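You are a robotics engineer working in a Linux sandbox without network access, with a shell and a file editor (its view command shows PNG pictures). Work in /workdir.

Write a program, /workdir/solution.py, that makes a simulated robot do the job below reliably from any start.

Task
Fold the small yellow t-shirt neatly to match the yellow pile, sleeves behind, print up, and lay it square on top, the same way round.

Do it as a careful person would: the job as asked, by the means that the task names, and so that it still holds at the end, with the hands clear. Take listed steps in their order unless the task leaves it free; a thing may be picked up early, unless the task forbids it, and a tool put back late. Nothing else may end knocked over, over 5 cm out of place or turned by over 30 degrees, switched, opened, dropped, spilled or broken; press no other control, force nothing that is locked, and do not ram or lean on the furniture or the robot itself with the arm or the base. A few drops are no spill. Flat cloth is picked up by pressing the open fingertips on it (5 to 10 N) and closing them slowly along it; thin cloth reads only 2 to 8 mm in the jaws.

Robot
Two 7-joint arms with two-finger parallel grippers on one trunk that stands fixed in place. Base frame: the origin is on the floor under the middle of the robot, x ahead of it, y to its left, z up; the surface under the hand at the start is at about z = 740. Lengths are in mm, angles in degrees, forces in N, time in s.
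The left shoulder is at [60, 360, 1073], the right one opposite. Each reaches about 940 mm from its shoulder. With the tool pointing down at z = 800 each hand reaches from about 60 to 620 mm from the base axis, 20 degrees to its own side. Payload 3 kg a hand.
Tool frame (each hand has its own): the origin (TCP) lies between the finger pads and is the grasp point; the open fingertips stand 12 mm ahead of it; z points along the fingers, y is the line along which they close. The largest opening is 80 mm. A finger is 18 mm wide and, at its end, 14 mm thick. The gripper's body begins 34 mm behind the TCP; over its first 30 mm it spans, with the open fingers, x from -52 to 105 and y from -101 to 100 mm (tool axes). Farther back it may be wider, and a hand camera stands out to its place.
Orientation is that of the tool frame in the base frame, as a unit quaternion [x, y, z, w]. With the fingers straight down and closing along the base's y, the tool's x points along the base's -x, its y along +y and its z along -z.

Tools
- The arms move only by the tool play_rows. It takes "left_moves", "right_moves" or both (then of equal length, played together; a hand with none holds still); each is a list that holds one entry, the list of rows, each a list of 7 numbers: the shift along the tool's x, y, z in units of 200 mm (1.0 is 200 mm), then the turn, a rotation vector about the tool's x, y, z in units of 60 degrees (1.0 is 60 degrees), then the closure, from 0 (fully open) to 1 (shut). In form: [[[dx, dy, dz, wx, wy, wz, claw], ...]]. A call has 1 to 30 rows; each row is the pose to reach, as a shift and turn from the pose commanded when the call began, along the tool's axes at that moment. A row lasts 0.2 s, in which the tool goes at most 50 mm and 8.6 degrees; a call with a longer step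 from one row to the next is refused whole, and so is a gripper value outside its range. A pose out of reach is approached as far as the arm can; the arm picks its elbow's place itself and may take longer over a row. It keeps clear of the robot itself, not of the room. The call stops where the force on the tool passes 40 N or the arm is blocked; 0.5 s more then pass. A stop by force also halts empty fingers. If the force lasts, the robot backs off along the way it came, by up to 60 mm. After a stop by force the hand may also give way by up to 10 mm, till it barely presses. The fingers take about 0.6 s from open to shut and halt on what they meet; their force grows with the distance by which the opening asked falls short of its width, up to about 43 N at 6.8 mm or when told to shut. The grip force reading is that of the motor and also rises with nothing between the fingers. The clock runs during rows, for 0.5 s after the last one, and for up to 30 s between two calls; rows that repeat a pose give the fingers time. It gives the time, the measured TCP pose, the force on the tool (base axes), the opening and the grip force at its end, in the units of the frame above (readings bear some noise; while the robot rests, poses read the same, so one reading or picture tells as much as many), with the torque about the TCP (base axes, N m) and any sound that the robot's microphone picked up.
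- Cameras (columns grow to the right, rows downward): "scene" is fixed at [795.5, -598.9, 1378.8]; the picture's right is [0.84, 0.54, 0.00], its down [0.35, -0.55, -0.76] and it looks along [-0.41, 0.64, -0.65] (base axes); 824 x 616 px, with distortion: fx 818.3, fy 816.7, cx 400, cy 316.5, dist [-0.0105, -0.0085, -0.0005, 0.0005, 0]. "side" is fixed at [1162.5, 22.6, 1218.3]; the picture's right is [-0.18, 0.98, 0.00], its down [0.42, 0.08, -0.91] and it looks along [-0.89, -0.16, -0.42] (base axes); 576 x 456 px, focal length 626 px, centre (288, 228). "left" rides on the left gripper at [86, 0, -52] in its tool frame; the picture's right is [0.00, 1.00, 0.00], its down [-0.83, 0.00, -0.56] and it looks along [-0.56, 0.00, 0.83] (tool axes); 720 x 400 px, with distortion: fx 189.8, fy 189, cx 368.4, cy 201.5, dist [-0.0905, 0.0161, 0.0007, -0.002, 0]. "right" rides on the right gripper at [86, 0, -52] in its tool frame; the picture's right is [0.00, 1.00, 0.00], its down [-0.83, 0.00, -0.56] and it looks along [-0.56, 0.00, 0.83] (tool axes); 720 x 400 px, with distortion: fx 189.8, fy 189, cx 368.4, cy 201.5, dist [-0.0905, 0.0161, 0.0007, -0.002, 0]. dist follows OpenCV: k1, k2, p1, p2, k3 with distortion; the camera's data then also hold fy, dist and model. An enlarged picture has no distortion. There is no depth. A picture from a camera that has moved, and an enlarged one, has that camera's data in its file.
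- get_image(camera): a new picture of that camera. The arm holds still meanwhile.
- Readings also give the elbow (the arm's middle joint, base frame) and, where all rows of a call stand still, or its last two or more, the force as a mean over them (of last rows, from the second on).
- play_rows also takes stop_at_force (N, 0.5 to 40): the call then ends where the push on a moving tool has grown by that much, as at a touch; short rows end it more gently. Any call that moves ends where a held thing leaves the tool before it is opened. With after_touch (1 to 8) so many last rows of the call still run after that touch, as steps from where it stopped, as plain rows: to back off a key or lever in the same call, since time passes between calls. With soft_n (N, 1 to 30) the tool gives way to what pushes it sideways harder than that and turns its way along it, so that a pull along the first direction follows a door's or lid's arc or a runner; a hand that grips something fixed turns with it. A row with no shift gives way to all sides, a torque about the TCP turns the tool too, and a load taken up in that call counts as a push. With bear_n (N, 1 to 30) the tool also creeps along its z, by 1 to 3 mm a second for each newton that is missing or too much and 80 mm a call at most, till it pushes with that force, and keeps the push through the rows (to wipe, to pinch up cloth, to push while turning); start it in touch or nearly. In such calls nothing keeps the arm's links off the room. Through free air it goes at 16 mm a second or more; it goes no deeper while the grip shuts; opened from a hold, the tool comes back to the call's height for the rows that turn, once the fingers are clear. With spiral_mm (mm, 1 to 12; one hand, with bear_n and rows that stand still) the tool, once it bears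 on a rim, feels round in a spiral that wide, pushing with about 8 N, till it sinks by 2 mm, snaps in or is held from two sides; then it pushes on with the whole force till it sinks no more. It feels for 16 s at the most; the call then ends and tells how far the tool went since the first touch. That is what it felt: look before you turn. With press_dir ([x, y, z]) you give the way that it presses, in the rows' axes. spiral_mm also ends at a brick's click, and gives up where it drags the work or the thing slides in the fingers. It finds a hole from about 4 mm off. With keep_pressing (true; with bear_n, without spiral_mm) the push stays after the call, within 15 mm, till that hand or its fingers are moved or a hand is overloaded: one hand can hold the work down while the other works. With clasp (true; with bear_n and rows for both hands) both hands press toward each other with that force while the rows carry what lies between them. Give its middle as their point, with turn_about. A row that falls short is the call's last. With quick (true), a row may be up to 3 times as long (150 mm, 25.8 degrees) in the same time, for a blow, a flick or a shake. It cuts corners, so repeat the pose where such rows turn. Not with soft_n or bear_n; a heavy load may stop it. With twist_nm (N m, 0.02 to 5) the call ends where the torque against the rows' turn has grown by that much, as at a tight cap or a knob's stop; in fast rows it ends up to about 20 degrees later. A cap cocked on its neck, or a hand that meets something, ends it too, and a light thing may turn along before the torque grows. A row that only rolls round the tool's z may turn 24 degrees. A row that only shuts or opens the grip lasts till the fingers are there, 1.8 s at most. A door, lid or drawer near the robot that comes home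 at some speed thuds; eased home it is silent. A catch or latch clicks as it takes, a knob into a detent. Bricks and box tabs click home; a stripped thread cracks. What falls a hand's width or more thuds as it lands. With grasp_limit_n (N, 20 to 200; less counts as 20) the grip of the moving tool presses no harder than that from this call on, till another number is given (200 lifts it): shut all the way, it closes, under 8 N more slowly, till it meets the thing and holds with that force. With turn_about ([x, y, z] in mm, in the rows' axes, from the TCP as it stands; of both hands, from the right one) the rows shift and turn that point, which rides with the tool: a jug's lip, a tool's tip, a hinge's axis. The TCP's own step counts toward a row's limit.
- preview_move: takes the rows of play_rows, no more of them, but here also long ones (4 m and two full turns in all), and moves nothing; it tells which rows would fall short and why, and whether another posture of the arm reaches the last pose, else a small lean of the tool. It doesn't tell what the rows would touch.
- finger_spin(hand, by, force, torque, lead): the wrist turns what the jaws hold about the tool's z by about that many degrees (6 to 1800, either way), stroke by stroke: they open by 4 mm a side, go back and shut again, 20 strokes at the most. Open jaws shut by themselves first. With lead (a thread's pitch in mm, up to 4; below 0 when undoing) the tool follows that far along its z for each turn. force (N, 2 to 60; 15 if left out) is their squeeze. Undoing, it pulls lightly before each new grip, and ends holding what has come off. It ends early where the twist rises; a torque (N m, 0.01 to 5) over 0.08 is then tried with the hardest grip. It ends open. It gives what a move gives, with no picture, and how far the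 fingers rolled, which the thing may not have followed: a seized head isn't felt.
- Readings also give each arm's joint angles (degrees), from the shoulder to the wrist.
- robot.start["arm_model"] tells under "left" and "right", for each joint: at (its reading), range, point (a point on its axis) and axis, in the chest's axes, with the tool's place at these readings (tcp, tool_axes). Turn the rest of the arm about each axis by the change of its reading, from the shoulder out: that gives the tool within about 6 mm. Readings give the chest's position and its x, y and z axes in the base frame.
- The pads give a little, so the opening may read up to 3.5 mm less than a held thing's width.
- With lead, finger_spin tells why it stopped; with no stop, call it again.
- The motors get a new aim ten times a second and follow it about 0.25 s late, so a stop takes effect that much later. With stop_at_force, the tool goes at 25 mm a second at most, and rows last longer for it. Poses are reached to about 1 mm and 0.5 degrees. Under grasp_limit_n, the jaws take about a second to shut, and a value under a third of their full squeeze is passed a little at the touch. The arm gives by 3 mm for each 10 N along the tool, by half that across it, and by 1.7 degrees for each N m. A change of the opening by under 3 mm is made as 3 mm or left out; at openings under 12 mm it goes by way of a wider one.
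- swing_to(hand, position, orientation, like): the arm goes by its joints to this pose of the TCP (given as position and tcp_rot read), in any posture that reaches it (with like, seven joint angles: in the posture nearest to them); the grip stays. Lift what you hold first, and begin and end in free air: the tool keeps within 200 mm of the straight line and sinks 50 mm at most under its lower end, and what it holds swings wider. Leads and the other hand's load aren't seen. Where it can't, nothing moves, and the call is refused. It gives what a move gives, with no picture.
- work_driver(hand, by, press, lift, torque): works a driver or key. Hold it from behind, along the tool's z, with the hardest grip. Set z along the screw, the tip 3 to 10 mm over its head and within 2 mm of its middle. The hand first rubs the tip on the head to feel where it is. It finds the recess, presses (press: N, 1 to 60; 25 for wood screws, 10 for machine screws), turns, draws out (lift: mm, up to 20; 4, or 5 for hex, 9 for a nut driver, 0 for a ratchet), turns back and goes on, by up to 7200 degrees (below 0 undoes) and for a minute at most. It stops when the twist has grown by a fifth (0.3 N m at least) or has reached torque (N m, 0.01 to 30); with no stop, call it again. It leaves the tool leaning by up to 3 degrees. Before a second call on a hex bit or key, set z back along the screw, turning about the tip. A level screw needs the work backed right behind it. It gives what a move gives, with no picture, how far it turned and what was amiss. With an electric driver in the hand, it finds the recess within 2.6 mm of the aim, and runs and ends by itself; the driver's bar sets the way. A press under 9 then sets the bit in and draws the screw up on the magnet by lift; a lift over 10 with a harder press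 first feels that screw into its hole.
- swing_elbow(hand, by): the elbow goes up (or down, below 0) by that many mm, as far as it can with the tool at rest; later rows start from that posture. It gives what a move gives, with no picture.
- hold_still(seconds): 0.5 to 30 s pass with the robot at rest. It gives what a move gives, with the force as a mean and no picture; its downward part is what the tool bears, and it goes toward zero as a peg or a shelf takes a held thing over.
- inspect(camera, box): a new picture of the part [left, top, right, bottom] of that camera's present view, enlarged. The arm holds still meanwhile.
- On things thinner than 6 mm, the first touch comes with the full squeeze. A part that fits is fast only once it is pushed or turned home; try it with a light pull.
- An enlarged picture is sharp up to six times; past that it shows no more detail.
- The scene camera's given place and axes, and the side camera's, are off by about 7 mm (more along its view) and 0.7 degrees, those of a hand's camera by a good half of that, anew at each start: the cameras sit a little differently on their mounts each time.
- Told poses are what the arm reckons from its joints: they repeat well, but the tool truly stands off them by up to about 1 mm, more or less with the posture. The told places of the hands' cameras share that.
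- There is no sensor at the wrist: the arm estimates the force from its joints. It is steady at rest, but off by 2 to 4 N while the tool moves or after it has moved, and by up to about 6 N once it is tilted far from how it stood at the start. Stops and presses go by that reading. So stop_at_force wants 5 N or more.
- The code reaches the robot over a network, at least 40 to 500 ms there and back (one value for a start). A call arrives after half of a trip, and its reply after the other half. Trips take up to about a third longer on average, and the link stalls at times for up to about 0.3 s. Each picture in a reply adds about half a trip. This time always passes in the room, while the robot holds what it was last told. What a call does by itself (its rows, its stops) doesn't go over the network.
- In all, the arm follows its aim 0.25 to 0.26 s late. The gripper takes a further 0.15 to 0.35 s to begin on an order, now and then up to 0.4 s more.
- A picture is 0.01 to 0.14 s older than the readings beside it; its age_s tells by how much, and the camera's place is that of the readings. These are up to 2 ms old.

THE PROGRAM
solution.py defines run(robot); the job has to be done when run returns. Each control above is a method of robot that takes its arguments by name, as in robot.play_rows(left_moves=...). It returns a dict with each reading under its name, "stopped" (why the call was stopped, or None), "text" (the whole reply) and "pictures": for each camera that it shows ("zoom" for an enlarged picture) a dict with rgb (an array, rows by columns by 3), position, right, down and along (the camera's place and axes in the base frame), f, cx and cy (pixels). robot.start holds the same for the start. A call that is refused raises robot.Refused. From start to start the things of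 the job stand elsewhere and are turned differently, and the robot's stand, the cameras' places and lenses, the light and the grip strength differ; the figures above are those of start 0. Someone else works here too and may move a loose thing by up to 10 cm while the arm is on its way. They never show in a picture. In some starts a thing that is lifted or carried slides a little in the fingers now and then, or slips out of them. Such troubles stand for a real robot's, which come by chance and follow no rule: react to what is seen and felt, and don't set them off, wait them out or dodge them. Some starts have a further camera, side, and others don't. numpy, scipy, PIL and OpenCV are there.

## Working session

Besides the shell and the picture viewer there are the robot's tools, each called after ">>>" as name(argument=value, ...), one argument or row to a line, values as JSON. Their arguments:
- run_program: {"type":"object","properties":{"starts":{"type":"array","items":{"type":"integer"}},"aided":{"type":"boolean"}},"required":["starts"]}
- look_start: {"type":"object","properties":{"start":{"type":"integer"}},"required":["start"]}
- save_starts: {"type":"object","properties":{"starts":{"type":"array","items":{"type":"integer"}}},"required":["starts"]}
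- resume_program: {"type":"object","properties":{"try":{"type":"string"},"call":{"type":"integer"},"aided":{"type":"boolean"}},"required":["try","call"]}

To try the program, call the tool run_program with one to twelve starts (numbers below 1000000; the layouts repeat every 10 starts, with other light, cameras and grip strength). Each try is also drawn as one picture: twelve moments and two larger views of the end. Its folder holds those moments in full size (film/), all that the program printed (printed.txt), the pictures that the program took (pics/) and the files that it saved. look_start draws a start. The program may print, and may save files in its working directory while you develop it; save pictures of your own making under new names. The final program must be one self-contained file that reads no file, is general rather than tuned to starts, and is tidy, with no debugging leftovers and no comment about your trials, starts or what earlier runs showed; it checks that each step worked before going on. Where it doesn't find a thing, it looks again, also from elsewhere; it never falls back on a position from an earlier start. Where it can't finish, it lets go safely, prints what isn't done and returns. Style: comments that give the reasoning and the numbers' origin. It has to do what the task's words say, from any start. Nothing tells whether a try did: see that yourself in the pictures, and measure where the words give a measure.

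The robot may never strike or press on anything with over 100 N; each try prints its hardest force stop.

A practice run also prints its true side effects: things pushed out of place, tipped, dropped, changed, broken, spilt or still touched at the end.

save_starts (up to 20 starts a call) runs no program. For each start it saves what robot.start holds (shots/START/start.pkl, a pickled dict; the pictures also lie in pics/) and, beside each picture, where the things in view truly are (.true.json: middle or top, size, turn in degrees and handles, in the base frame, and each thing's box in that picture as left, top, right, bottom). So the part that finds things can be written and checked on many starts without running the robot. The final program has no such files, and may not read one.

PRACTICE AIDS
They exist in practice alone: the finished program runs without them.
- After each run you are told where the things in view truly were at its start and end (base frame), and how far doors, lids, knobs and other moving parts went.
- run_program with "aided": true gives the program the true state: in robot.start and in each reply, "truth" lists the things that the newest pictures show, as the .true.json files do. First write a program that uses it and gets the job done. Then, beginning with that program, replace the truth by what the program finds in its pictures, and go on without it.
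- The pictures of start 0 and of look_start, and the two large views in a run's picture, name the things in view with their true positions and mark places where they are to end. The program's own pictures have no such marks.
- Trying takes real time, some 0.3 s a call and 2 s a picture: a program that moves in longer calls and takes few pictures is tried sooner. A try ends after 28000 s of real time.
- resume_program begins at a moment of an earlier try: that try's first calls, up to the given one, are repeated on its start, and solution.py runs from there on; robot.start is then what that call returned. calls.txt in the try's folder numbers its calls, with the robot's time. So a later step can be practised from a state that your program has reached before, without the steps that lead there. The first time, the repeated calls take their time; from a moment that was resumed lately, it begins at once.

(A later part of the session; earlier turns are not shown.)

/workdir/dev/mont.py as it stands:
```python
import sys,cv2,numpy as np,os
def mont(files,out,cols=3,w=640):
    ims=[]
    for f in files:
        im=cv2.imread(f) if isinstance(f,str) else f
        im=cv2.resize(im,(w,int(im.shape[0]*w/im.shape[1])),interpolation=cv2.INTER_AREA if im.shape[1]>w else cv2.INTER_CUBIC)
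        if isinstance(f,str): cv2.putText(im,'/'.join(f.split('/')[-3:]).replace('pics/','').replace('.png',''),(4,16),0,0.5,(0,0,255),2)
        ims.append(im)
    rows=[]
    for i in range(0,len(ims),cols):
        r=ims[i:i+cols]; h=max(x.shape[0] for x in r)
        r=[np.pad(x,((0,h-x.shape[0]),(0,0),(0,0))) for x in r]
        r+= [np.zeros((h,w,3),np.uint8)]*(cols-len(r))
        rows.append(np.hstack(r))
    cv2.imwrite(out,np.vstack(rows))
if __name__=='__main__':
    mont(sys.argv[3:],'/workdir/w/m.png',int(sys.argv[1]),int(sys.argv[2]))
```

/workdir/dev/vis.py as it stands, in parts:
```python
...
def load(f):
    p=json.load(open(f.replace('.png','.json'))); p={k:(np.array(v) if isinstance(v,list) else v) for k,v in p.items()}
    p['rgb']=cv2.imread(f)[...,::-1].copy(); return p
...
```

View /workdir/w/m.png

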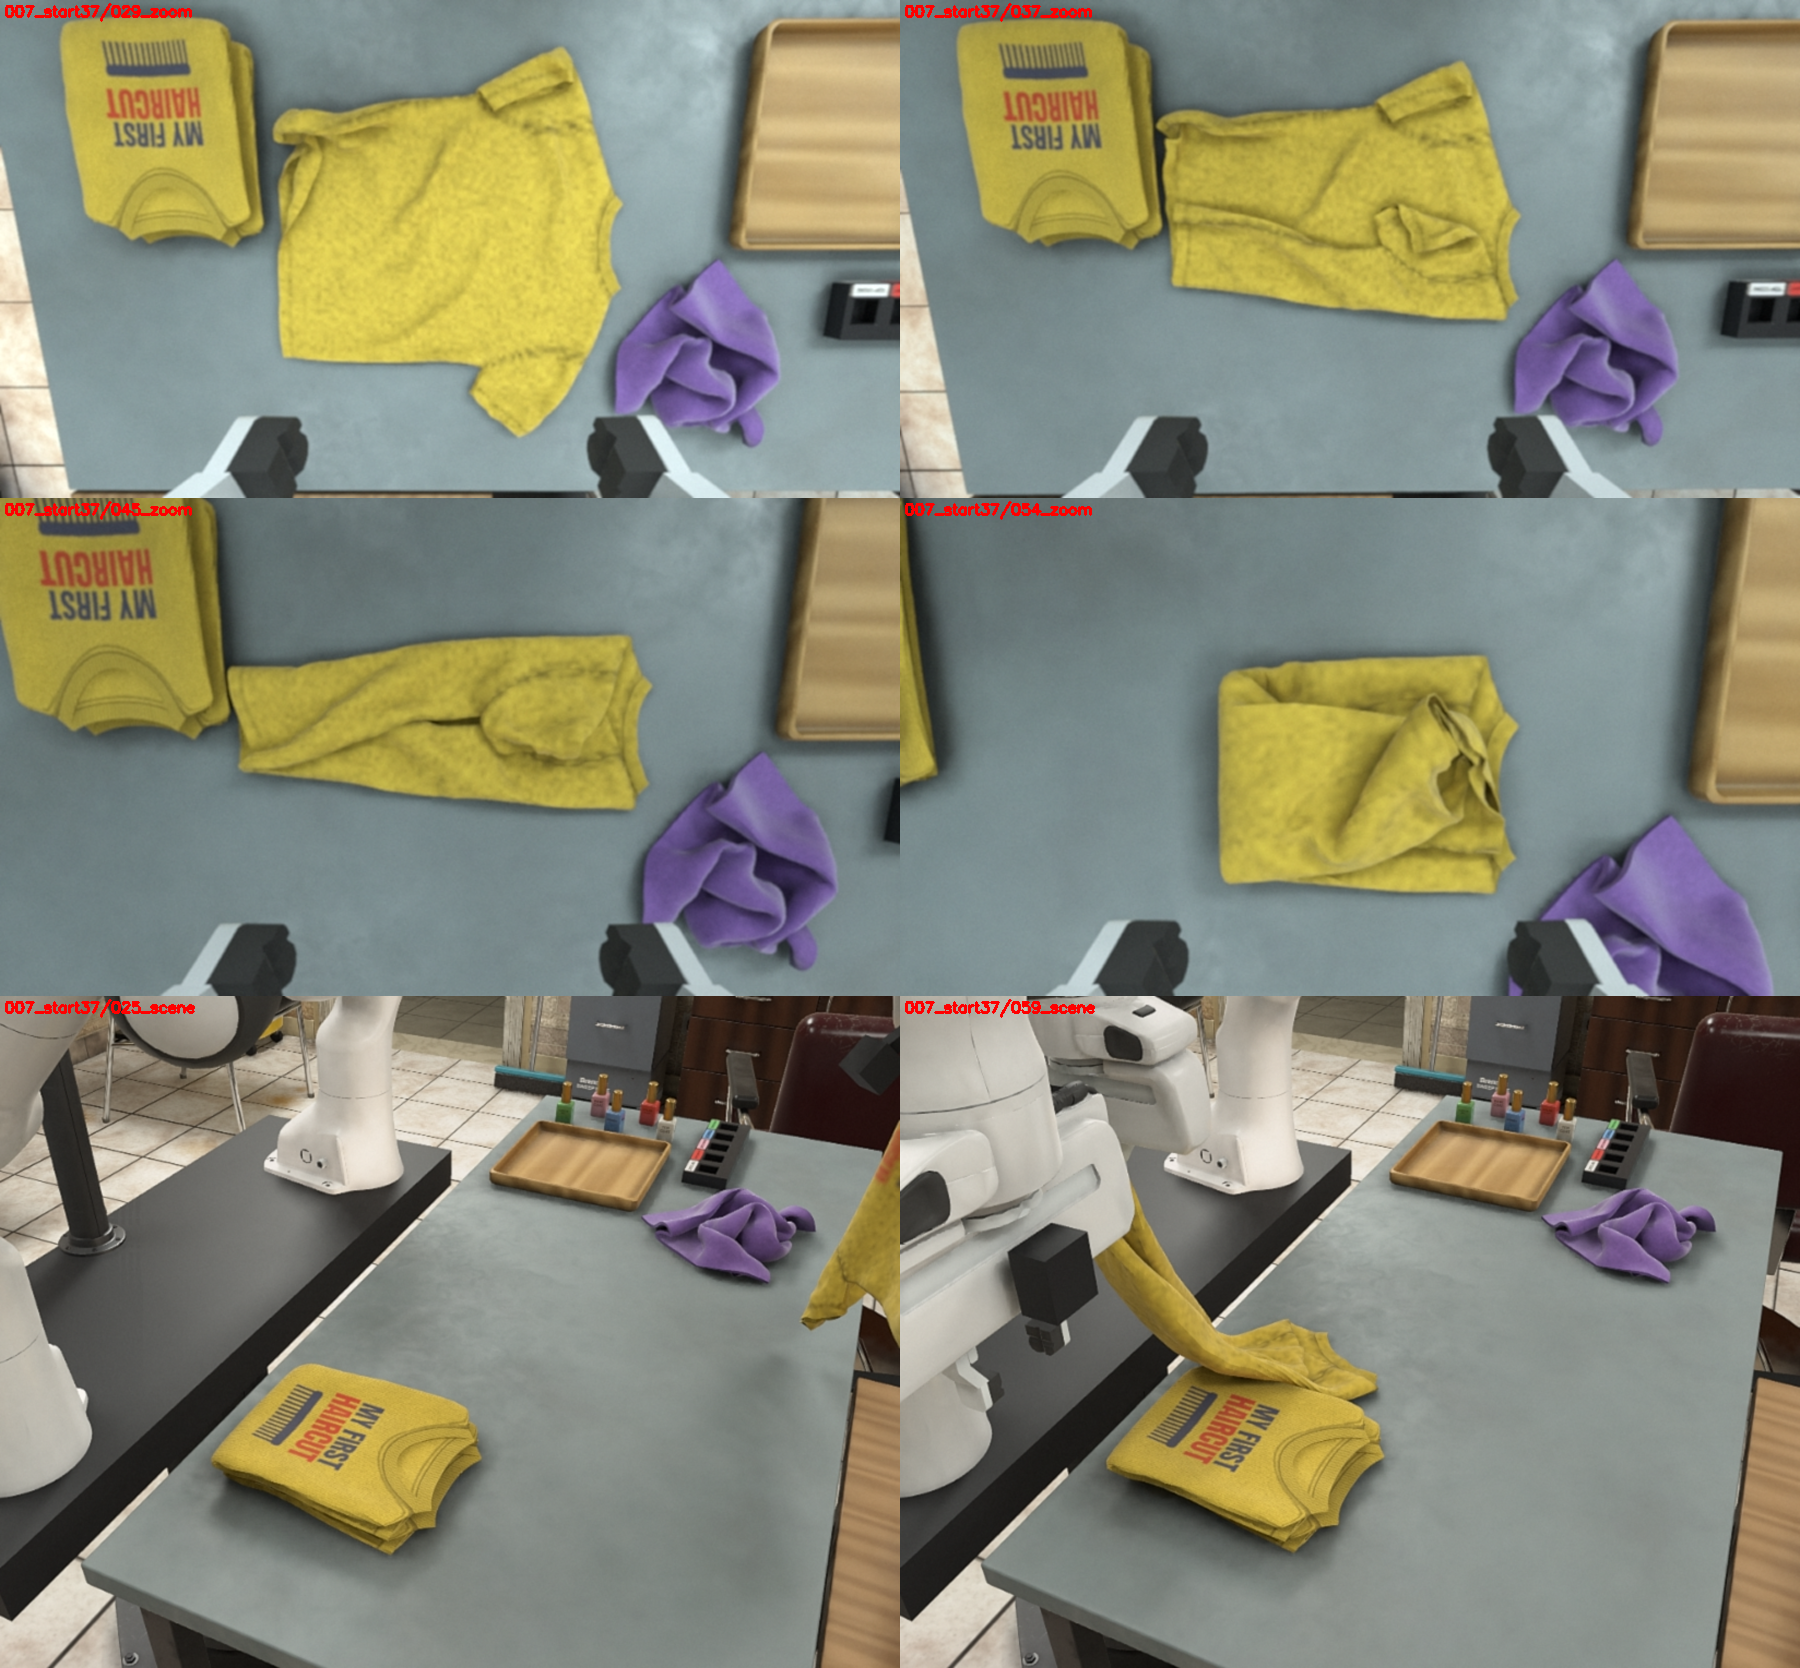

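```bash
cd /workdir; ls runs/007_start27/pics | grep png; tail -14 runs/007_start27/log.txt | cut -c1-420; python3 dev/mont.py 3 640 $(ls runs/007_start27/pics/0[4-9]*s[ci][ed]*.png) $(ls runs/007_start27/film/*.png | tail -4)
```

```text
000_left.png
000_right.png
000_scene.png
000_side.png
004_zoom.png
011_zoom.png
019_zoom.png
025_scene.png
029_zoom.png
037_zoom.png
045_zoom.png
054_scene.png
055_side.png
058_zoom.png
t=136.6 (+3.7, 7 rows) real 25  L [417.3 224.8 770. ] w0.0 F[-0.4  2.5 -0.8] R [563.  219.4 770.3] w2.0 F[0.4 0.8 0. ]
EMPTY {'left': (array([417.7, 224.9]), (np.float64(-2.0996277183622567), 14))}
  SHORT left [417.7 224.9 754. ] ['left hand out of reach, approached as far as the arm can: row 1 (row 1: the arm would meet the other arm; short by 10.0 mm and 0.0 degrees)', "left joints allow a turn about the tool's z of: [60.0, 0.0]"]
t=137.9 (+1.3, 7 rows) real 8  L [417.  224.6 789.6] w24.9 F[ 0.2  1.7 -1.5]
  SHORT left [417.7 224.9 770. ] ["left joints allow a turn about the tool's z of: [170.0, -120.0]", 'stops so far: 1, the hardest at 40 N', 'stopped in row 2 (left hand): the force on the tool passed its limit at 40 N (the readings are from after the stop); the commanded pose is now the measured one']
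t=139.4 (+1.5, 7 rows) real 12 stopped in row 2 (left hand): the force on the tool passed its limit at 40 N (the readings are from after the stop); the commanded pose is now the measured one L [418.7 224.6 754.1] w31.6 F[0.4 0.9 0.9]
  SHORT left [ 461.3 -164.5 1200. ] ['left hand out of reach, approached as far as the arm can: row 12 (row 12: the arm would meet the other arm; short by 13.0 mm and 0.0 degrees)', "left joints allow a turn about the tool's z of: [220.0, -140.0]", "right joints allow a turn about the tool's z of: [80.0, -90.0]", 'stops so far: 1, the hardest at 40 N']
  SHORT right [ 458.7 -310.5 1200. ] ['left hand out of reach, approached as far as the arm can: row 12 (row 12: the arm would meet the other arm; short by 13.0 mm and 0.0 degrees)', "left joints allow a turn about the tool's z of: [220.0, -140.0]", "right joints allow a turn about the tool's z of: [80.0, -90.0]", 'stops so far: 1, the hardest at 40 N']
t=142.4 (+3.0, 30 rows) real 20  L [ 412.1  109.7 1137.9] w0.0 F[0.2 0.  1. ] R [ 560.1   99.6 1150.6] w2.0 F[ 1.6 -0.7 -1.2]
  SHORT left [ 461.3 -164.5 1167. ] ["left joints allow a turn about the tool's z of: [120.0, 0.0]", "right joints allow a turn about the tool's z of: [40.0, -160.0]", 'stops so far: 1, the hardest at 40 N', 'stopped in row 12 (right hand): the held thing left the tool; the commanded pose is now the measured one']
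  SHORT right [ 458.7 -310.5 1167. ] ["left joints allow a turn about the tool's z of: [120.0, 0.0]", "right joints allow a turn about the tool's z of: [40.0, -160.0]", 'stops so far: 1, the hardest at 40 N', 'stopped in row 12 (right hand): the held thing left the tool; the commanded pose is now the measured one']
t=146.1 (+3.7, 30 rows) real 32 stopped in row 12 (right hand): the held thing left the tool; the commanded pose is now the measured one L [ 416.9   86.4 1140.6] w0.0 F[ 0.5  1.4 -0.6] R [ 551.1   64.3 1151.1] w0.0 F[-0.2  1.5  0.7]
t=149.8 (+3.7, 13 rows) real 10  R [ 400.8 -236.3  957. ] w80.0 F[ 0.3 -0.1  2.6] L [ 449.7  264.1 1069.9] w0.0 F[ 2.   1.5 -0.9]
   truth [[485.0, 134.0, 742.0], [537.0, 127.0, 741.0], [574.0, 164.0, 742.0], [614.0, 159.0, 742.0]] [560.0, 70.0, 801.0] open 0.18 top 826.0
```

View /workdir/w/m.png

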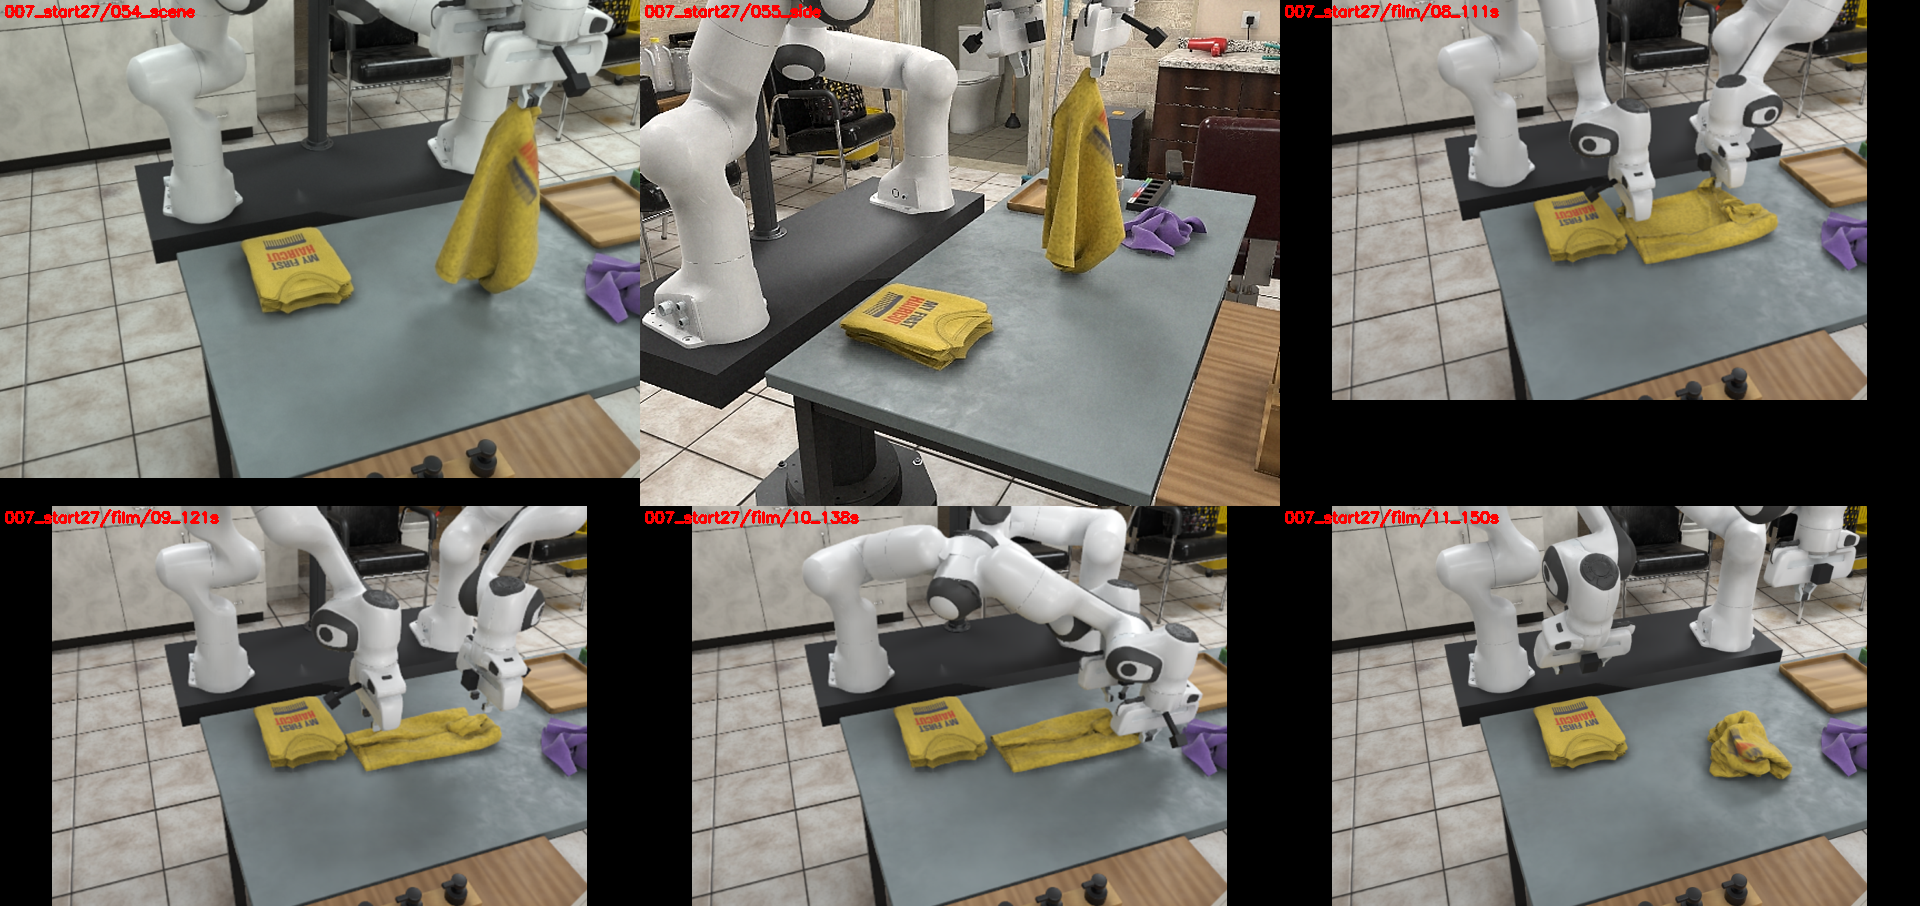

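```bash
cd /workdir; sed -n 26,48p runs/007_start37/calls.txt | cut -c1-150
cat > dev/lib3.py <<'EOF'
import numpy as np, cv2, time, os, re
from scipy.spatial.transform import Rotation as Rot
from scipy import ndimage as ndi
from scipy.optimize import least_squares
np.set_printoptions(precision=1, suppress=True, linewidth=200)
_LOG = open('log.txt', 'w')
def log(*a): print(*a, file=_LOG, flush=True)
START = int((re.findall(r'start(\d+)', os.getcwd()) or [0])[-1])

HANDS = ('left', 'right')
OTHER = dict(left='right', right='left')
SIDE = dict(left=1, right=-1)
SHOULDER = dict(left=np.array([60., 360, 1073]), right=np.array([60., -360, 1073]))
DOWN = np.diag([-1.0, 1.0, -1.0])
TABLE = 740.0
CAM_AT = np.array([86., 0, -52]); CAM_AXES = np.array([[0, 1, 0], [-.826, 0, -.563], [-.563, 0, .826]])
def unit(v): v = np.asarray(v, float); return v / (np.linalg.norm(v) + 1e-9)
def norm(v): return np.linalg.norm(v, axis=-1)
def heading(v): return float(np.degrees(np.arctan2(v[1], v[0])))
def along(a): return np.array([np.cos(np.radians(a)), np.sin(np.radians(a))])
def perp(v): return np.array([-v[1], v[0]])
def wrap(a): return (a + 180) % 360 - 180
def at(xy, h): return np.array([xy[0], xy[1], TABLE + h])
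def axes(yaw, lean):
    return (Rot.from_rotvec([lean[1], -lean[0], 0], degrees=True) * Rot.from_euler('z', yaw, degrees=True)).as_matrix() @ DOWN
def slack(h, p, R):
    d = np.asarray(p) - 207 * R[:, 2] - SHOULDER[h]; a = d @ R[:, 2]
    return 719 - np.hypot(a, np.sqrt(max(d @ d - a * a, 0)) - 88)
def reaching(h, p, yaw, lean, margin=12):
    out = unit((p - SHOULDER[h])[:2])
    for a in range(0, 61):
        if slack(h, p, axes(yaw, lean + a * out)) >= margin: break
    return lean + a * out
def to(xy=None, h=None, yaw=None, lean=None, gap=None):
    """A way point; what is left out stays."""
    n = np.nan
    return np.array([*((n, n) if xy is None else xy[:2]), n if h is None else TABLE + h, n if yaw is None else yaw,
                     *((n, n) if lean is None else np.zeros(2) + lean), n if gap is None else gap], float)

class Bot:
    def __init__(s, robot):
        s.r = robot; s.last = robot.start if 'left_position' in robot.start and 't' in robot.start else robot.hold_still(seconds=.5)
        s.q = {}; s.R = {}; s.n = 0
        for h in HANDS:
            w = s.last[h + '_width']; p = np.array(s.last[h + '_position'], float)
            s.q[h] = np.array([*p, heading(p - SHOULDER[h]) + SIDE[h] * s.last[h + '_joint angles'][6], 0, 0, 0 if w < 15 else w])
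            s.sync(h)
    def sync(s, h):
        R = s.R[h] = Rot.from_quat(s.last[h + '_tcp_rot']).as_matrix(); q = s.q[h] = s.q[h].copy()
        q[:3] = s.last[h + '_position']; q[4:6] = unit(R[:2, 2]) * np.degrees(np.arccos(np.clip(-R[2, 2], -1, 1)))
        q[3] += wrap(heading((axes(0, q[4:6]) @ DOWN).T @ -R[:, 0]) - q[3])
    def xy(s, h): return s.q[h][:2].copy()
    def width(s, h): return s.last[h + '_width']
    def rows(s, h, path):
        return [[float(v) for v in (*(s.R[h].T @ (q[:3] - s.q[h][:3]) / 200), *(Rot.from_matrix(s.R[h].T @ R).as_rotvec(degrees=True) / 60), np.clip(1 - q[6] / 80, 0, 1))] for q, R in path]
    def plan(s, step=48, turn=8, **goals):
        goals = {h: g if isinstance(g, list) else [g] for h, g in goals.items()}
        cur = {h: s.q[h] for h in goals}; R0 = {h: s.R[h] for h in goals}; paths = {h: [] for h in goals}
        for k in range(max(len(g) for g in goals.values())):
            st = step[min(k, len(step) - 1)] if isinstance(step, list) else step
            nxt = {h: np.where(np.isnan(g[k]), cur[h], g[k]) if k < len(g) else cur[h] for h, g in goals.items()}
            m = int(np.ceil(max(1, *(max(norm((nxt[h] - cur[h])[:3]) / st, norm((nxt[h] - cur[h])[3:6]) / turn) for h in goals))))
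            for i in range(1, m + 1):
                q = {h: cur[h] + i / m * (nxt[h] - cur[h]) for h in goals}
                w = {h: Rot.from_matrix(R0[h].T @ axes(q[h][3], reaching(h, q[h][:3], q[h][3], q[h][4:6]))).as_rotvec() for h in goals}
                parts = max(1, int(np.ceil(max(np.degrees(norm(v)) for v in w.values()) / 8.4)))
                for h in goals:
                    for j in range(1, parts + 1):
                        paths[h].append((q[h] - (1 - j / parts) / m * (nxt[h] - cur[h]), R0[h] @ Rot.from_rotvec(j / parts * w[h]).as_matrix()))
                    R0[h] = paths[h][-1][1]
            cur = nxt
        return paths
    def preview(s, **goals):
        paths = s.plan(step=150, **goals); n = len(next(iter(paths.values()))); pick = np.unique(np.linspace(0, n - 1, min(n, 30)).round().astype(int))
        r = s.r.preview_move(**{h + '_moves': [s.rows(h, [pa[i] for i in pick])] for h, pa in paths.items()})
        log('  preview', {k: v for k, v in r.items() if k != 'pictures'})
    def move(s, step=48, turn=8, kw={}, **goals):
        paths = s.plan(step, turn, **goals); n = len(next(iter(paths.values())))
        for i in range(0, n, 30):
            t = time.time(); t1 = s.last['t']
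            s.last = s.r.play_rows(**{h + '_moves': [s.rows(h, pa[i:i + 30])] for h, pa in paths.items()}, **kw)
            off = False
            for h, pa in paths.items():
                s.q[h], s.R[h] = pa[i:i + 30][-1]
                if s.last['stopped'] or norm(s.last[h + '_position'] - s.q[h][:3]) > 12:
                    log('  SHORT', h, s.q[h], [l for l in s.last['text'].split('\n') if not l.startswith(('left_', 'right_', 'chest', 't:', 'left joints', 'right joints'))]); off = True
                    s.sync(h)
            log('t=%.1f (+%.1f, %d rows) real %.0f' % (s.last['t'], s.last['t'] - t1, min(30, n - i), time.time() - t),
                *[f"{h[0].upper()} {np.round(s.last[h + '_position'], 1)} w{s.last[h + '_width']} F{np.array(s.last[h + '_wrist_force'])}" for h in paths])
            if off: return False
        return True
    def yaw_for(s, h, xy, yaw, sym=180):
        phi = heading(np.asarray(xy)[:2] - SHOULDER[h][:2]); lo, hi = (-195, 105) if h == 'left' else (-105, 195)
        c = [y for y in yaw + sym * np.arange(-4, 5) if lo <= y - phi <= hi] or [phi + wrap(yaw - phi)]
        return min(c, key=lambda y: abs(y - s.q[h][3]) + 0.5 * abs(y - phi))
    def zoom(s, h, pts):
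        d = (np.asarray(pts, float) - s.q[h][:3] - s.R[h] @ CAM_AT) @ s.R[h] @ CAM_AXES.T
        u = d[:, :2] / np.maximum(d[:, 2:], 30); r2 = np.minimum((u * u).sum(1, keepdims=True), 6)
        u = np.array([368, 201]) + 190 * u * (1 - .09 * r2 + .016 * r2 * r2)
        lo, hi = np.clip(u.min(0), 0, [680, 360]), np.clip(u.max(0), 40, [720, 400])
        r = s.r.inspect(camera=h, box=[int(v) for v in (*lo, *hi)])
        s.T = None
        for th in r.get('truth', []) or []:
            if 'small' in th['name']: s.T = th; log('   truth', th['own_corners'], th['neck'], 'open', th['lies_open'], 'top', th['top_z'], {k: v for k, v in th.items() if k in ('size', 'centre', 'yaw')})
        return r['pictures']['zoom']
    def save(s, name, rgb):
        s.n += 1; cv2.imwrite('v%02d_%s.jpg' % (s.n, name), np.ascontiguousarray(rgb[..., ::-1]))
    def film(s, name, cam='side'):
        try: s.save(name, s.r.get_image(camera=cam)['pictures'][cam]['rgb'])
        except s.r.Refused: pass

def project(p, X):
    d = np.asarray(X, float) - p['position']; z = d @ p['along']; zz = np.maximum(z, 1e-3)
    x = d @ p['right'] / zz; y = d @ p['down'] / zz; ok = z > 1
    if p.get('dist') is not None:
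        k1, k2, p1, p2, k3 = p['dist']; r2 = x * x + y * y; ok = ok & (r2 < 6); g = 1 + r2 * (k1 + r2 * (k2 + r2 * k3))
        x, y = x * g + 2 * p1 * x * y + p2 * (r2 + 2 * x * x), y * g + p1 * (r2 + 2 * y * y) + 2 * p2 * x * y
    return np.where(ok[..., None], np.stack([p['f'] * x + p['cx'], p.get('fy', p['f']) * y + p['cy']], -1), -1e4)
class Top:
    """A picture laid on a level plane; rows run along -x, columns along -y."""
    def __init__(s, pic, centre, half=400, h=3, mm=1.5):
        s.mm = mm; s.o = np.asarray(centre, float)[:2] + half; n = int(2 * half / mm); s.pic = pic
        s.XY = s.xy(np.stack(np.mgrid[:n, :n], -1))
        uv = project(pic, np.dstack([s.XY, np.full((n, n), TABLE + h)])).astype(np.float32)
        s.rgb = cv2.remap(pic['rgb'], uv[..., 0] - .5, uv[..., 1] - .5, cv2.INTER_LINEAR)
        s.draw = s.rgb.copy()
    def xy(s, rc): return s.o - s.mm * np.asarray(rc)
    def px(s, xy): return tuple(int(round(v)) for v in ((s.o - np.asarray(xy)[:2]) / s.mm)[::-1])
    def mark(s, xy, col=(255, 0, 255), r=3): cv2.circle(s.draw, s.px(xy), r, col, -1)
    def line(s, a, b, col=(255, 0, 255)): cv2.line(s.draw, s.px(a), s.px(b), col, 1)
    def poly(s, P, col=(255, 0, 255)):
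        for a, c in zip(P, np.roll(P, -1, 0)): s.line(a, c, col)
    def yellow(s):
        r, g, b = np.moveaxis(cv2.GaussianBlur(s.rgb, (0, 0), .8).astype(float), -1, 0); t = r + g + b + 20
        return ((np.minimum(r, g) - b) / t > .19) | (((r - g) / t > .2) & (g > b))
    def shirt(s, pile):
        m = s.yellow(); d = s.XY - pile[0]; u = along(pile[1])
        m &= ~((abs(d @ u) < 135) & (abs(d @ perp(u)) < 112))
        m = ndi.binary_opening(m, iterations=1)
        lab, n = ndi.label(m); m = lab == 1 + np.argmax(np.bincount(lab.ravel())[1:])
        return ndi.binary_fill_holes(m)
    def truth(s, T):
        if T:
            for c, col in zip(T['own_corners'] + [T['neck']], [(255, 0, 0)] * 2 + [(0, 0, 255)] * 2 + [(0, 255, 0)]): s.mark(c, col)
def view_pose(xy, height, yaw):
    lean = -25 * along(yaw); p = at(np.asarray(xy)[:2] - 30 * along(yaw), height) - axes(yaw, lean) @ CAM_AT
    return to(p, p[2] - TABLE, yaw, lean, 80)
def view(b, h, xy, half=300, height=330, yaw=0, plane=3, **others):
    b.move(**{h: view_pose(xy, height, yaw)}, **others)
    return snap(b, h, xy, half, plane)
def snap(b, h, xy, half=300, plane=3):
    pic = b.zoom(h, [at(np.asarray(xy)[:2] + half * along(a), plane) for a in range(0, 360, 30)])
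    t = Top(pic, xy, half + 50, plane, 1.5 if half > 200 else 1); t.truth(b.T); return t
def pinch(b, spots, gap=55, h0=12.8, force=7, tries=2):
    """spots: hand -> (xy, yaw[, lean])."""
    for k in range(tries):
        b.move(step=[48, 30, 6], **{h: [to(s[0], 80, s[1], s[2] if len(s) > 2 else 0, gap), to(h=h0 + 8), to(h=h0 - k)] for h, s in spots.items()})
        dz = {h: np.clip((b.last[h + '_wrist_force'][2] - force) * .3, -1.5, 7) for h in spots}
        b.move(step=8, **{h: [to(h=h0 - k + dz[h]), to(gap=0), to(h=h0 + 15)] for h in spots})
        spots = {h: s for h, s in spots.items() if b.width(h) < 1.2}
        if not spots: return True
        log('EMPTY', spots)
    return False
HALF = np.array([(0, 0), (-13, 48), (-3, 55), (22, 135), (80, 250), (163, 208), (150, 156), (390, 156), (390, 0)], float)
def dense(poly, step=6):
    return np.concatenate([np.linspace(a, c, max(2, int(norm(c - a) / step)), endpoint=False) for a, c in zip(poly, np.roll(poly, -1, 0))])
OUTLINE = np.concatenate([HALF, HALF[-2:0:-1] * [1, -1]])
class Frame:
    def __init__(s, o, a): s.o = np.array(o, float); s.a = a; s.u = along(a); s.v = perp(s.u)
    def __call__(s, u, v): return s.o + np.multiply.outer(u, s.u) + np.multiply.outer(v, s.v)
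    def inv(s, P): d = np.asarray(P)[..., :2] - s.o; return np.stack([d @ s.u, d @ s.v], -1)
def fit(top, mask, poly, inits):
    sd = (ndi.distance_transform_edt(~mask) - ndi.distance_transform_edt(mask)) * top.mm; D = dense(poly)
    def res(q): return ndi.map_coordinates(sd, ((top.o - Frame(q[:2], q[2])(*D.T)) / top.mm).T, order=1, mode='nearest')
    best = min((least_squares(res, q, loss='soft_l1', f_scale=4) for q in inits), key=lambda r: r.cost)
    F = Frame(best.x[:2], best.x[2]); log('fit', best.x, 'mean', np.abs(best.fun).mean())
    top.poly(F(*poly.T))
    return F
def span(top, mask, F, u, w=8):
    Q = F.inv(top.XY[mask]); v = Q[abs(Q[:, 0] - u) < w, 1]
    return np.percentile(v, [.5, 99.5])
EOF
grep -h "folded" -A0 runs/007_start37/pics/*.true.json 2>/dev/null | head -2; python3 - <<'EOF'
import pickle
s=pickle.load(open('/workdir/shots/7/start.pkl','rb'))
print([k for k in s])
import json,glob
for f in glob.glob('/workdir/shots/7/pics/*scene*.true.json'):
    for t in json.load(open(f)):
        print(t)
EOF
```

```text
26 116.5 s play_rows
27 124.9 s play_rows
28 129.8 s play_rows
29 133.3 s play_rows
30 133.7 s inspect
31 136.4 s play_rows
32 140.1 s play_rows
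33 143.9 s play_rows
34 151.2 s play_rows
35 155.3 s play_rows
36 158.3 s play_rows
37 158.7 s inspect
38 161.6 s play_rows
39 166.2 s play_rows
40 171.0 s play_rows
41 171.4 s get_image
42 171.9 s get_image
43 173.1 s play_rows
44 176.6 s play_rows
45 176.8 s inspect
['stopped', 'text', 't', 'left_position', 'left_tcp_rot', 'left_wrist_force', 'left_moment', 'left_width', 'left_grip_force', 'left_joint angles', 'left_elbow', 'right_position', 'right_tcp_rot', 'right_wrist_force', 'right_moment', 'right_width', 'right_grip_force', 'right_joint angles', 'right_elbow', 'chest position', 'chest axes', 'pictures', 'arm_model']
time_s
things
```

```bash
cd /workdir; sed -n 18,25p runs/007_start37/calls.txt
cat > dev/e6.py <<'EOF'
def run(robot):
    b = Bot(robot); pile = (np.array([375., -236]), -1.); PF = Frame(*pile)
    mid = np.array([530., 75]); t = snap(b, 'left', mid, 290); m = t.shirt(pile)
    F = Frame((500, 266), -92)
    U = dict(left=50, right=368); far = F.v
    edge = {h: span(t, m, F, u)[1] for h, u in U.items()}; log(edge)
    yaw = dict(left=-92, right=88)
    pinch(b, {h: (F(U[h], edge[h] - 6), yaw[h]) for h in HANDS}, 50, 13.5)
    c2 = dict(left=-96, right=-84); D = 130
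    G = {}
    for h in HANDS:
        a = edge[h] + D; z = 2 * c2[h] - edge[h] + D + 12; P = lambda v: F(U[h], v); L = 22 if h == 'left' else 12
        G[h] = [to(P(edge[h] + 30), 45), to(P(a), 45), to(P(a - 40), 115), to(P(a - 150), 150), to(P(a - 240), 90, lean=L * far / 2), to(P(a - 280), 45), to(P(z), 40, lean=L * far),
                to(gap=40), to(P(z - 35), 40), to(P(z - 40), 120, lean=0)]
    b.move(step=30, **G)
    park = to((450, -330), 330, 0, 0)
    t = view(b, 'left', (450, 75), 250, 400, right=park); m = t.shirt(pile)
    STRIP = np.array([(0, 0), (-13, 48), (-3, 55), (8, 92), (390, 85), (390, -85), (8, -92), (-3, -55), (-13, -48)], float)
    F = fit(t, m, STRIP, [(430, 266, -90)]); b.save('strip', t.draw); b.film('side')
    uf = 208; lo, hi = span(t, m, F, uf); log('width', hi - lo)
    sp = dict(left=(F(uf, lo + 22), F.a + 90, 14 * F.v), right=(F(uf, hi - 22), F.a + 270, -14 * F.v))
    b.move(left=to(sp['left'][0] + [-30, 150], 200, sp['left'][1], sp['left'][2]), right=to(sp['right'][0] + [60, -200], 200, sp['right'][1], sp['right'][2]))
    b.move(**{h: to(sp[h][0], 80) for h in HANDS})
    pinch(b, sp, 50, 16)
    half = (hi - lo) / 2 - 22; c0 = F(uf, (lo + hi) / 2); a0 = (F.a + 270) % 360; a1 = PF.a + 90
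    G = {h: [] for h in HANDS}
    def add(c, a, hh, gap=None):
        for h in HANDS: G[h].append(to(c + SIDE[h] * half * along(a), hh, sp[h][1] + a - a0, -14 * SIDE[h] * along(a), gap))
    add(c0, a0, 270); c1 = PF(110, 0)
    for k in (.25, .5, .75, 1): add(c0 + k * (c1 - c0), a0 + k * (a1 - a0), 300)
    b.move(step=35, **G); b.film('side'); b.film('scene', 'scene'); G = {h: [] for h in HANDS}
    for u, hh in [(125, 285), (100, 240), (-20, 130), (-95, 78)]: add(PF(u, 0), a1, hh)
    add(PF(-95, 0), a1, 72, 45); add(PF(-125, 0), a1, 72); add(PF(-125, 0), a1, 160)
    b.move(step=22, **G)
    t = view(b, 'right', pile[0], 170, 330, plane=65, left=to((450, 330), 330, 0, 0)); b.save('end', t.draw); b.film('side'); b.film('scene', 'scene')
EOF
cat dev/lib3.py dev/e6.py > solution.py; python3 -c "import ast;ast.parse(open('solution.py').read())"
```

```text
18 78.6 s play_rows
19 82.6 s play_rows
20 83.0 s inspect
21 87.6 s play_rows
22 100.9 s play_rows
23 107.4 s play_rows
24 110.8 s play_rows
25 111.1 s inspect
```

>>> resume_program(
  try="007_start37",
  call=24,
  aided=true,
)

```text
start 37: the program ran to its end; ended at 156 s after 19 calls; force stops 0; side effects: kid tee is still touched; picture: runs/008_start37/film.png
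truly, at the start (base frame, mm): small yellow t-shirt middle [659.0, -272.0, 770.0], its own corners (two of the hem, then the upper outer ends) [[629.0, -295.0, 747.0], [656.0, -291.0, 741.0], [735.0, -342.0, 741.0], [609.0, -181.0, 741.0]], the middle of its top edge [695.0, -237.0, 741.0], 21% lying open; folded yellow t-shirt middle [375.0, -236.0, 771.0], turned -91.0 degrees; folded yellow t-shirt middle [385.0, -234.0, 750.0], turned -93.0 degrees
truly, at the end (base frame, mm): small yellow t-shirt middle [451.0, 42.0, 868.0], its own corners (two of the hem, then the upper outer ends) [[397.0, 50.0, 767.0], [505.0, 9.0, 769.0], [463.0, 36.0, 828.0], [463.0, 23.0, 789.0]], the middle of its top edge [479.0, 58.0, 757.0], 11% lying open; folded yellow t-shirt middle [375.0, -236.0, 771.0], turned -91.0 degrees; folded yellow t-shirt middle [385.0, -234.0, 750.0], turned -93.0 degrees; purple towel middle [644.0, 378.0, 761.0], its own corners [[745.0, 456.0, 746.0], [662.0, 373.0, 742.0], [704.0, 287.0, 743.0], [509.0, 394.0, 743.0]], 29% lying open
```

```bash
cd /workdir; cut -c1-330 runs/008_start37/log.txt; python3 dev/mont.py 3 600 runs/008_start37/v*.jpg
```

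```text
   truth [[463.0, -125.0, 761.0], [364.0, -134.0, 745.0], [324.0, 207.0, 755.0], [497.0, 158.0, 766.0]] [507.0, 266.0, 742.0] open 0.6 top 772.0 {'centre': [459.0, 79.0, 747.0]}
{'left': np.float64(76.06287266971565), 'right': np.float64(48.23492564261781)}
t=115.5 (+4.7, 16 rows) real 9 L [569.5 212.  756.1] w50.2 F[-1.1  1.3 13. ] R [ 530.5 -103.9  756.1] w49.8 F[-0.7  0.5  5.3]
t=117.9 (+2.4, 4 rows) real 21 L [568.2 211.7 767.7] w5.3 F[1.5 0.3 1.5] R [ 529.8 -104.1  768. ] w4.9 F[ 0.4  1.5 -1.4]
  SHORT left [332.3 221.8 860.  -92.    0.    0.   40. ] ['left hand out of reach, approached as far as the arm can: row 25 (row 25: joint 4, 6 at its end (1 is at the shoulder); short by 12.0 mm and 1.0 degrees)']
  SHORT right [373.  -97.8 860.   88.    0.    0.   40. ] ['left hand out of reach, approached as far as the arm can: row 25 (row 25: joint 4, 6 at its end (1 is at the shoulder); short by 12.0 mm and 1.0 degrees)']
t=125.5 (+7.6, 28 rows) real 85 L [348.9 217.6 780.2] w40.2 F[1.1 1.6 0.6] R [379.2 -98.6 779.7] w39.8 F[-1.  -0.1 -1.1]
t=129.4 (+3.9, 13 rows) real 11 L [ 476.    73.6 1056.2] w80.0 F[1.  0.7 1.9] R [ 449.7 -330.7 1070.4] w39.8 F[-1.4 -0.4 -1.6]
   truth [[396.0, -132.0, 742.0], [489.0, -147.0, 745.0], [433.0, 201.0, 745.0], [485.0, 187.0, 745.0]] [419.0, 271.0, 742.0] open 0.48 top 776.0 {'centre': [441.0, 83.0, 750.0]}
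fit [432.9 266.3 -87.6] mean 5.087679280613103
width 165.11406862807286
t=136.1 (+6.7, 23 rows) real 5 L [358.4 205.1 939.9] w80.0 F[0.1 0.5 0.7] R [ 568.5 -138.   939.3] w39.8 F[-0.5  0.1 -3.3]
t=139.0 (+2.9, 6 rows) real 3 L [387.8  56.4 819.1] w80.0 F[0.2 1.6 0.1] R [508.5  60.8 819.6] w39.8 F[ 0.5 -0.1 -3. ]
t=141.2 (+2.2, 5 rows) real 8 L [388.9  56.2 758.5] w49.9 F[-0.7  1.5 11. ] R [508.8  60.8 757.6] w49.7 F[-0.2 -1.3  3.6]
t=148.6 (+7.4, 5 rows) real 56 L [388.3  56.  770.3] w8.3 F[0.4 1.1 1. ] R [507.8  61.6 770.4] w6.1 F[ 0.1 -1.1 -3.1]
  SHORT left [ 486.  -177.4 1040.   -91.    -0.2  -14.     0. ] ['left hand out of reach, approached as far as the arm can: row 6 (row 6: the arm would meet the other arm; short by 27.0 mm and 0.0 degrees)']
  SHORT right [ 483.9 -298.5 1040.    89.     0.2   14.     0. ] ['left hand out of reach, approached as far as the arm can: row 6 (row 6: the arm would meet the other arm; short by 27.0 mm and 0.0 degrees)']
t=150.6 (+2.0, 23 rows) real 22 L [388.   55.3 948.4] w8.3 F[-0.6  1.5 -0.5] R [507.5  61.4 975.2] w6.1 F[ 1.3 -0.1 -4.9]
  SHORT left [ 326.1 -174.6  849.2  -91.    -0.2  -14.     0. ] ['left hand out of reach, approached as far as the arm can: row 1 (row 1: the arm would meet the other arm; short by 6.0 mm and 2.0 degrees)']
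  SHORT right [ 324.  -295.7  849.2   89.     0.2   14.     0. ] ['left hand out of reach, approached as far as the arm can: row 1 (row 1: the arm would meet the other arm; short by 6.0 mm and 2.0 degrees)']
t=152.8 (+2.2, 30 rows) real 13 L [392.5  47.1 951.1] w8.3 F[-0.5  0.5  0.4] R [507.3  40.7 978.4] w6.1 F[ 1.  -1.3 -4. ]
  SHORT right [ 401.  -236.   986.5    0.   -25.     0.    80. ] ['left hand out of reach, approached as far as the arm can: row 1 (row 1: the arm would meet the other arm; short by 4.0 mm and 0.0 degrees)']
  SHORT left [ 450.  330. 1070.    0.    0.    0.    0.] ['left hand out of reach, approached as far as the arm can: row 1 (row 1: the arm would meet the other arm; short by 4.0 mm and 0.0 degrees)']
t=153.9 (+1.1, 23 rows) real 12 R [503.1  27.8 978.4] w6.1 F[ 0.8  0.6 -4. ] L [393.6  55.7 954.5] w8.3 F[-0.8  0.1  0.7]
   truth [[397.0, 50.0, 767.0], [506.0, 11.0, 768.0], [463.0, 38.0, 828.0], [462.0, 24.0, 789.0]] [482.0, 64.0, 758.0] open 0.11 top 987.0 {'centre': [451.0, 43.0, 868.0]}
```

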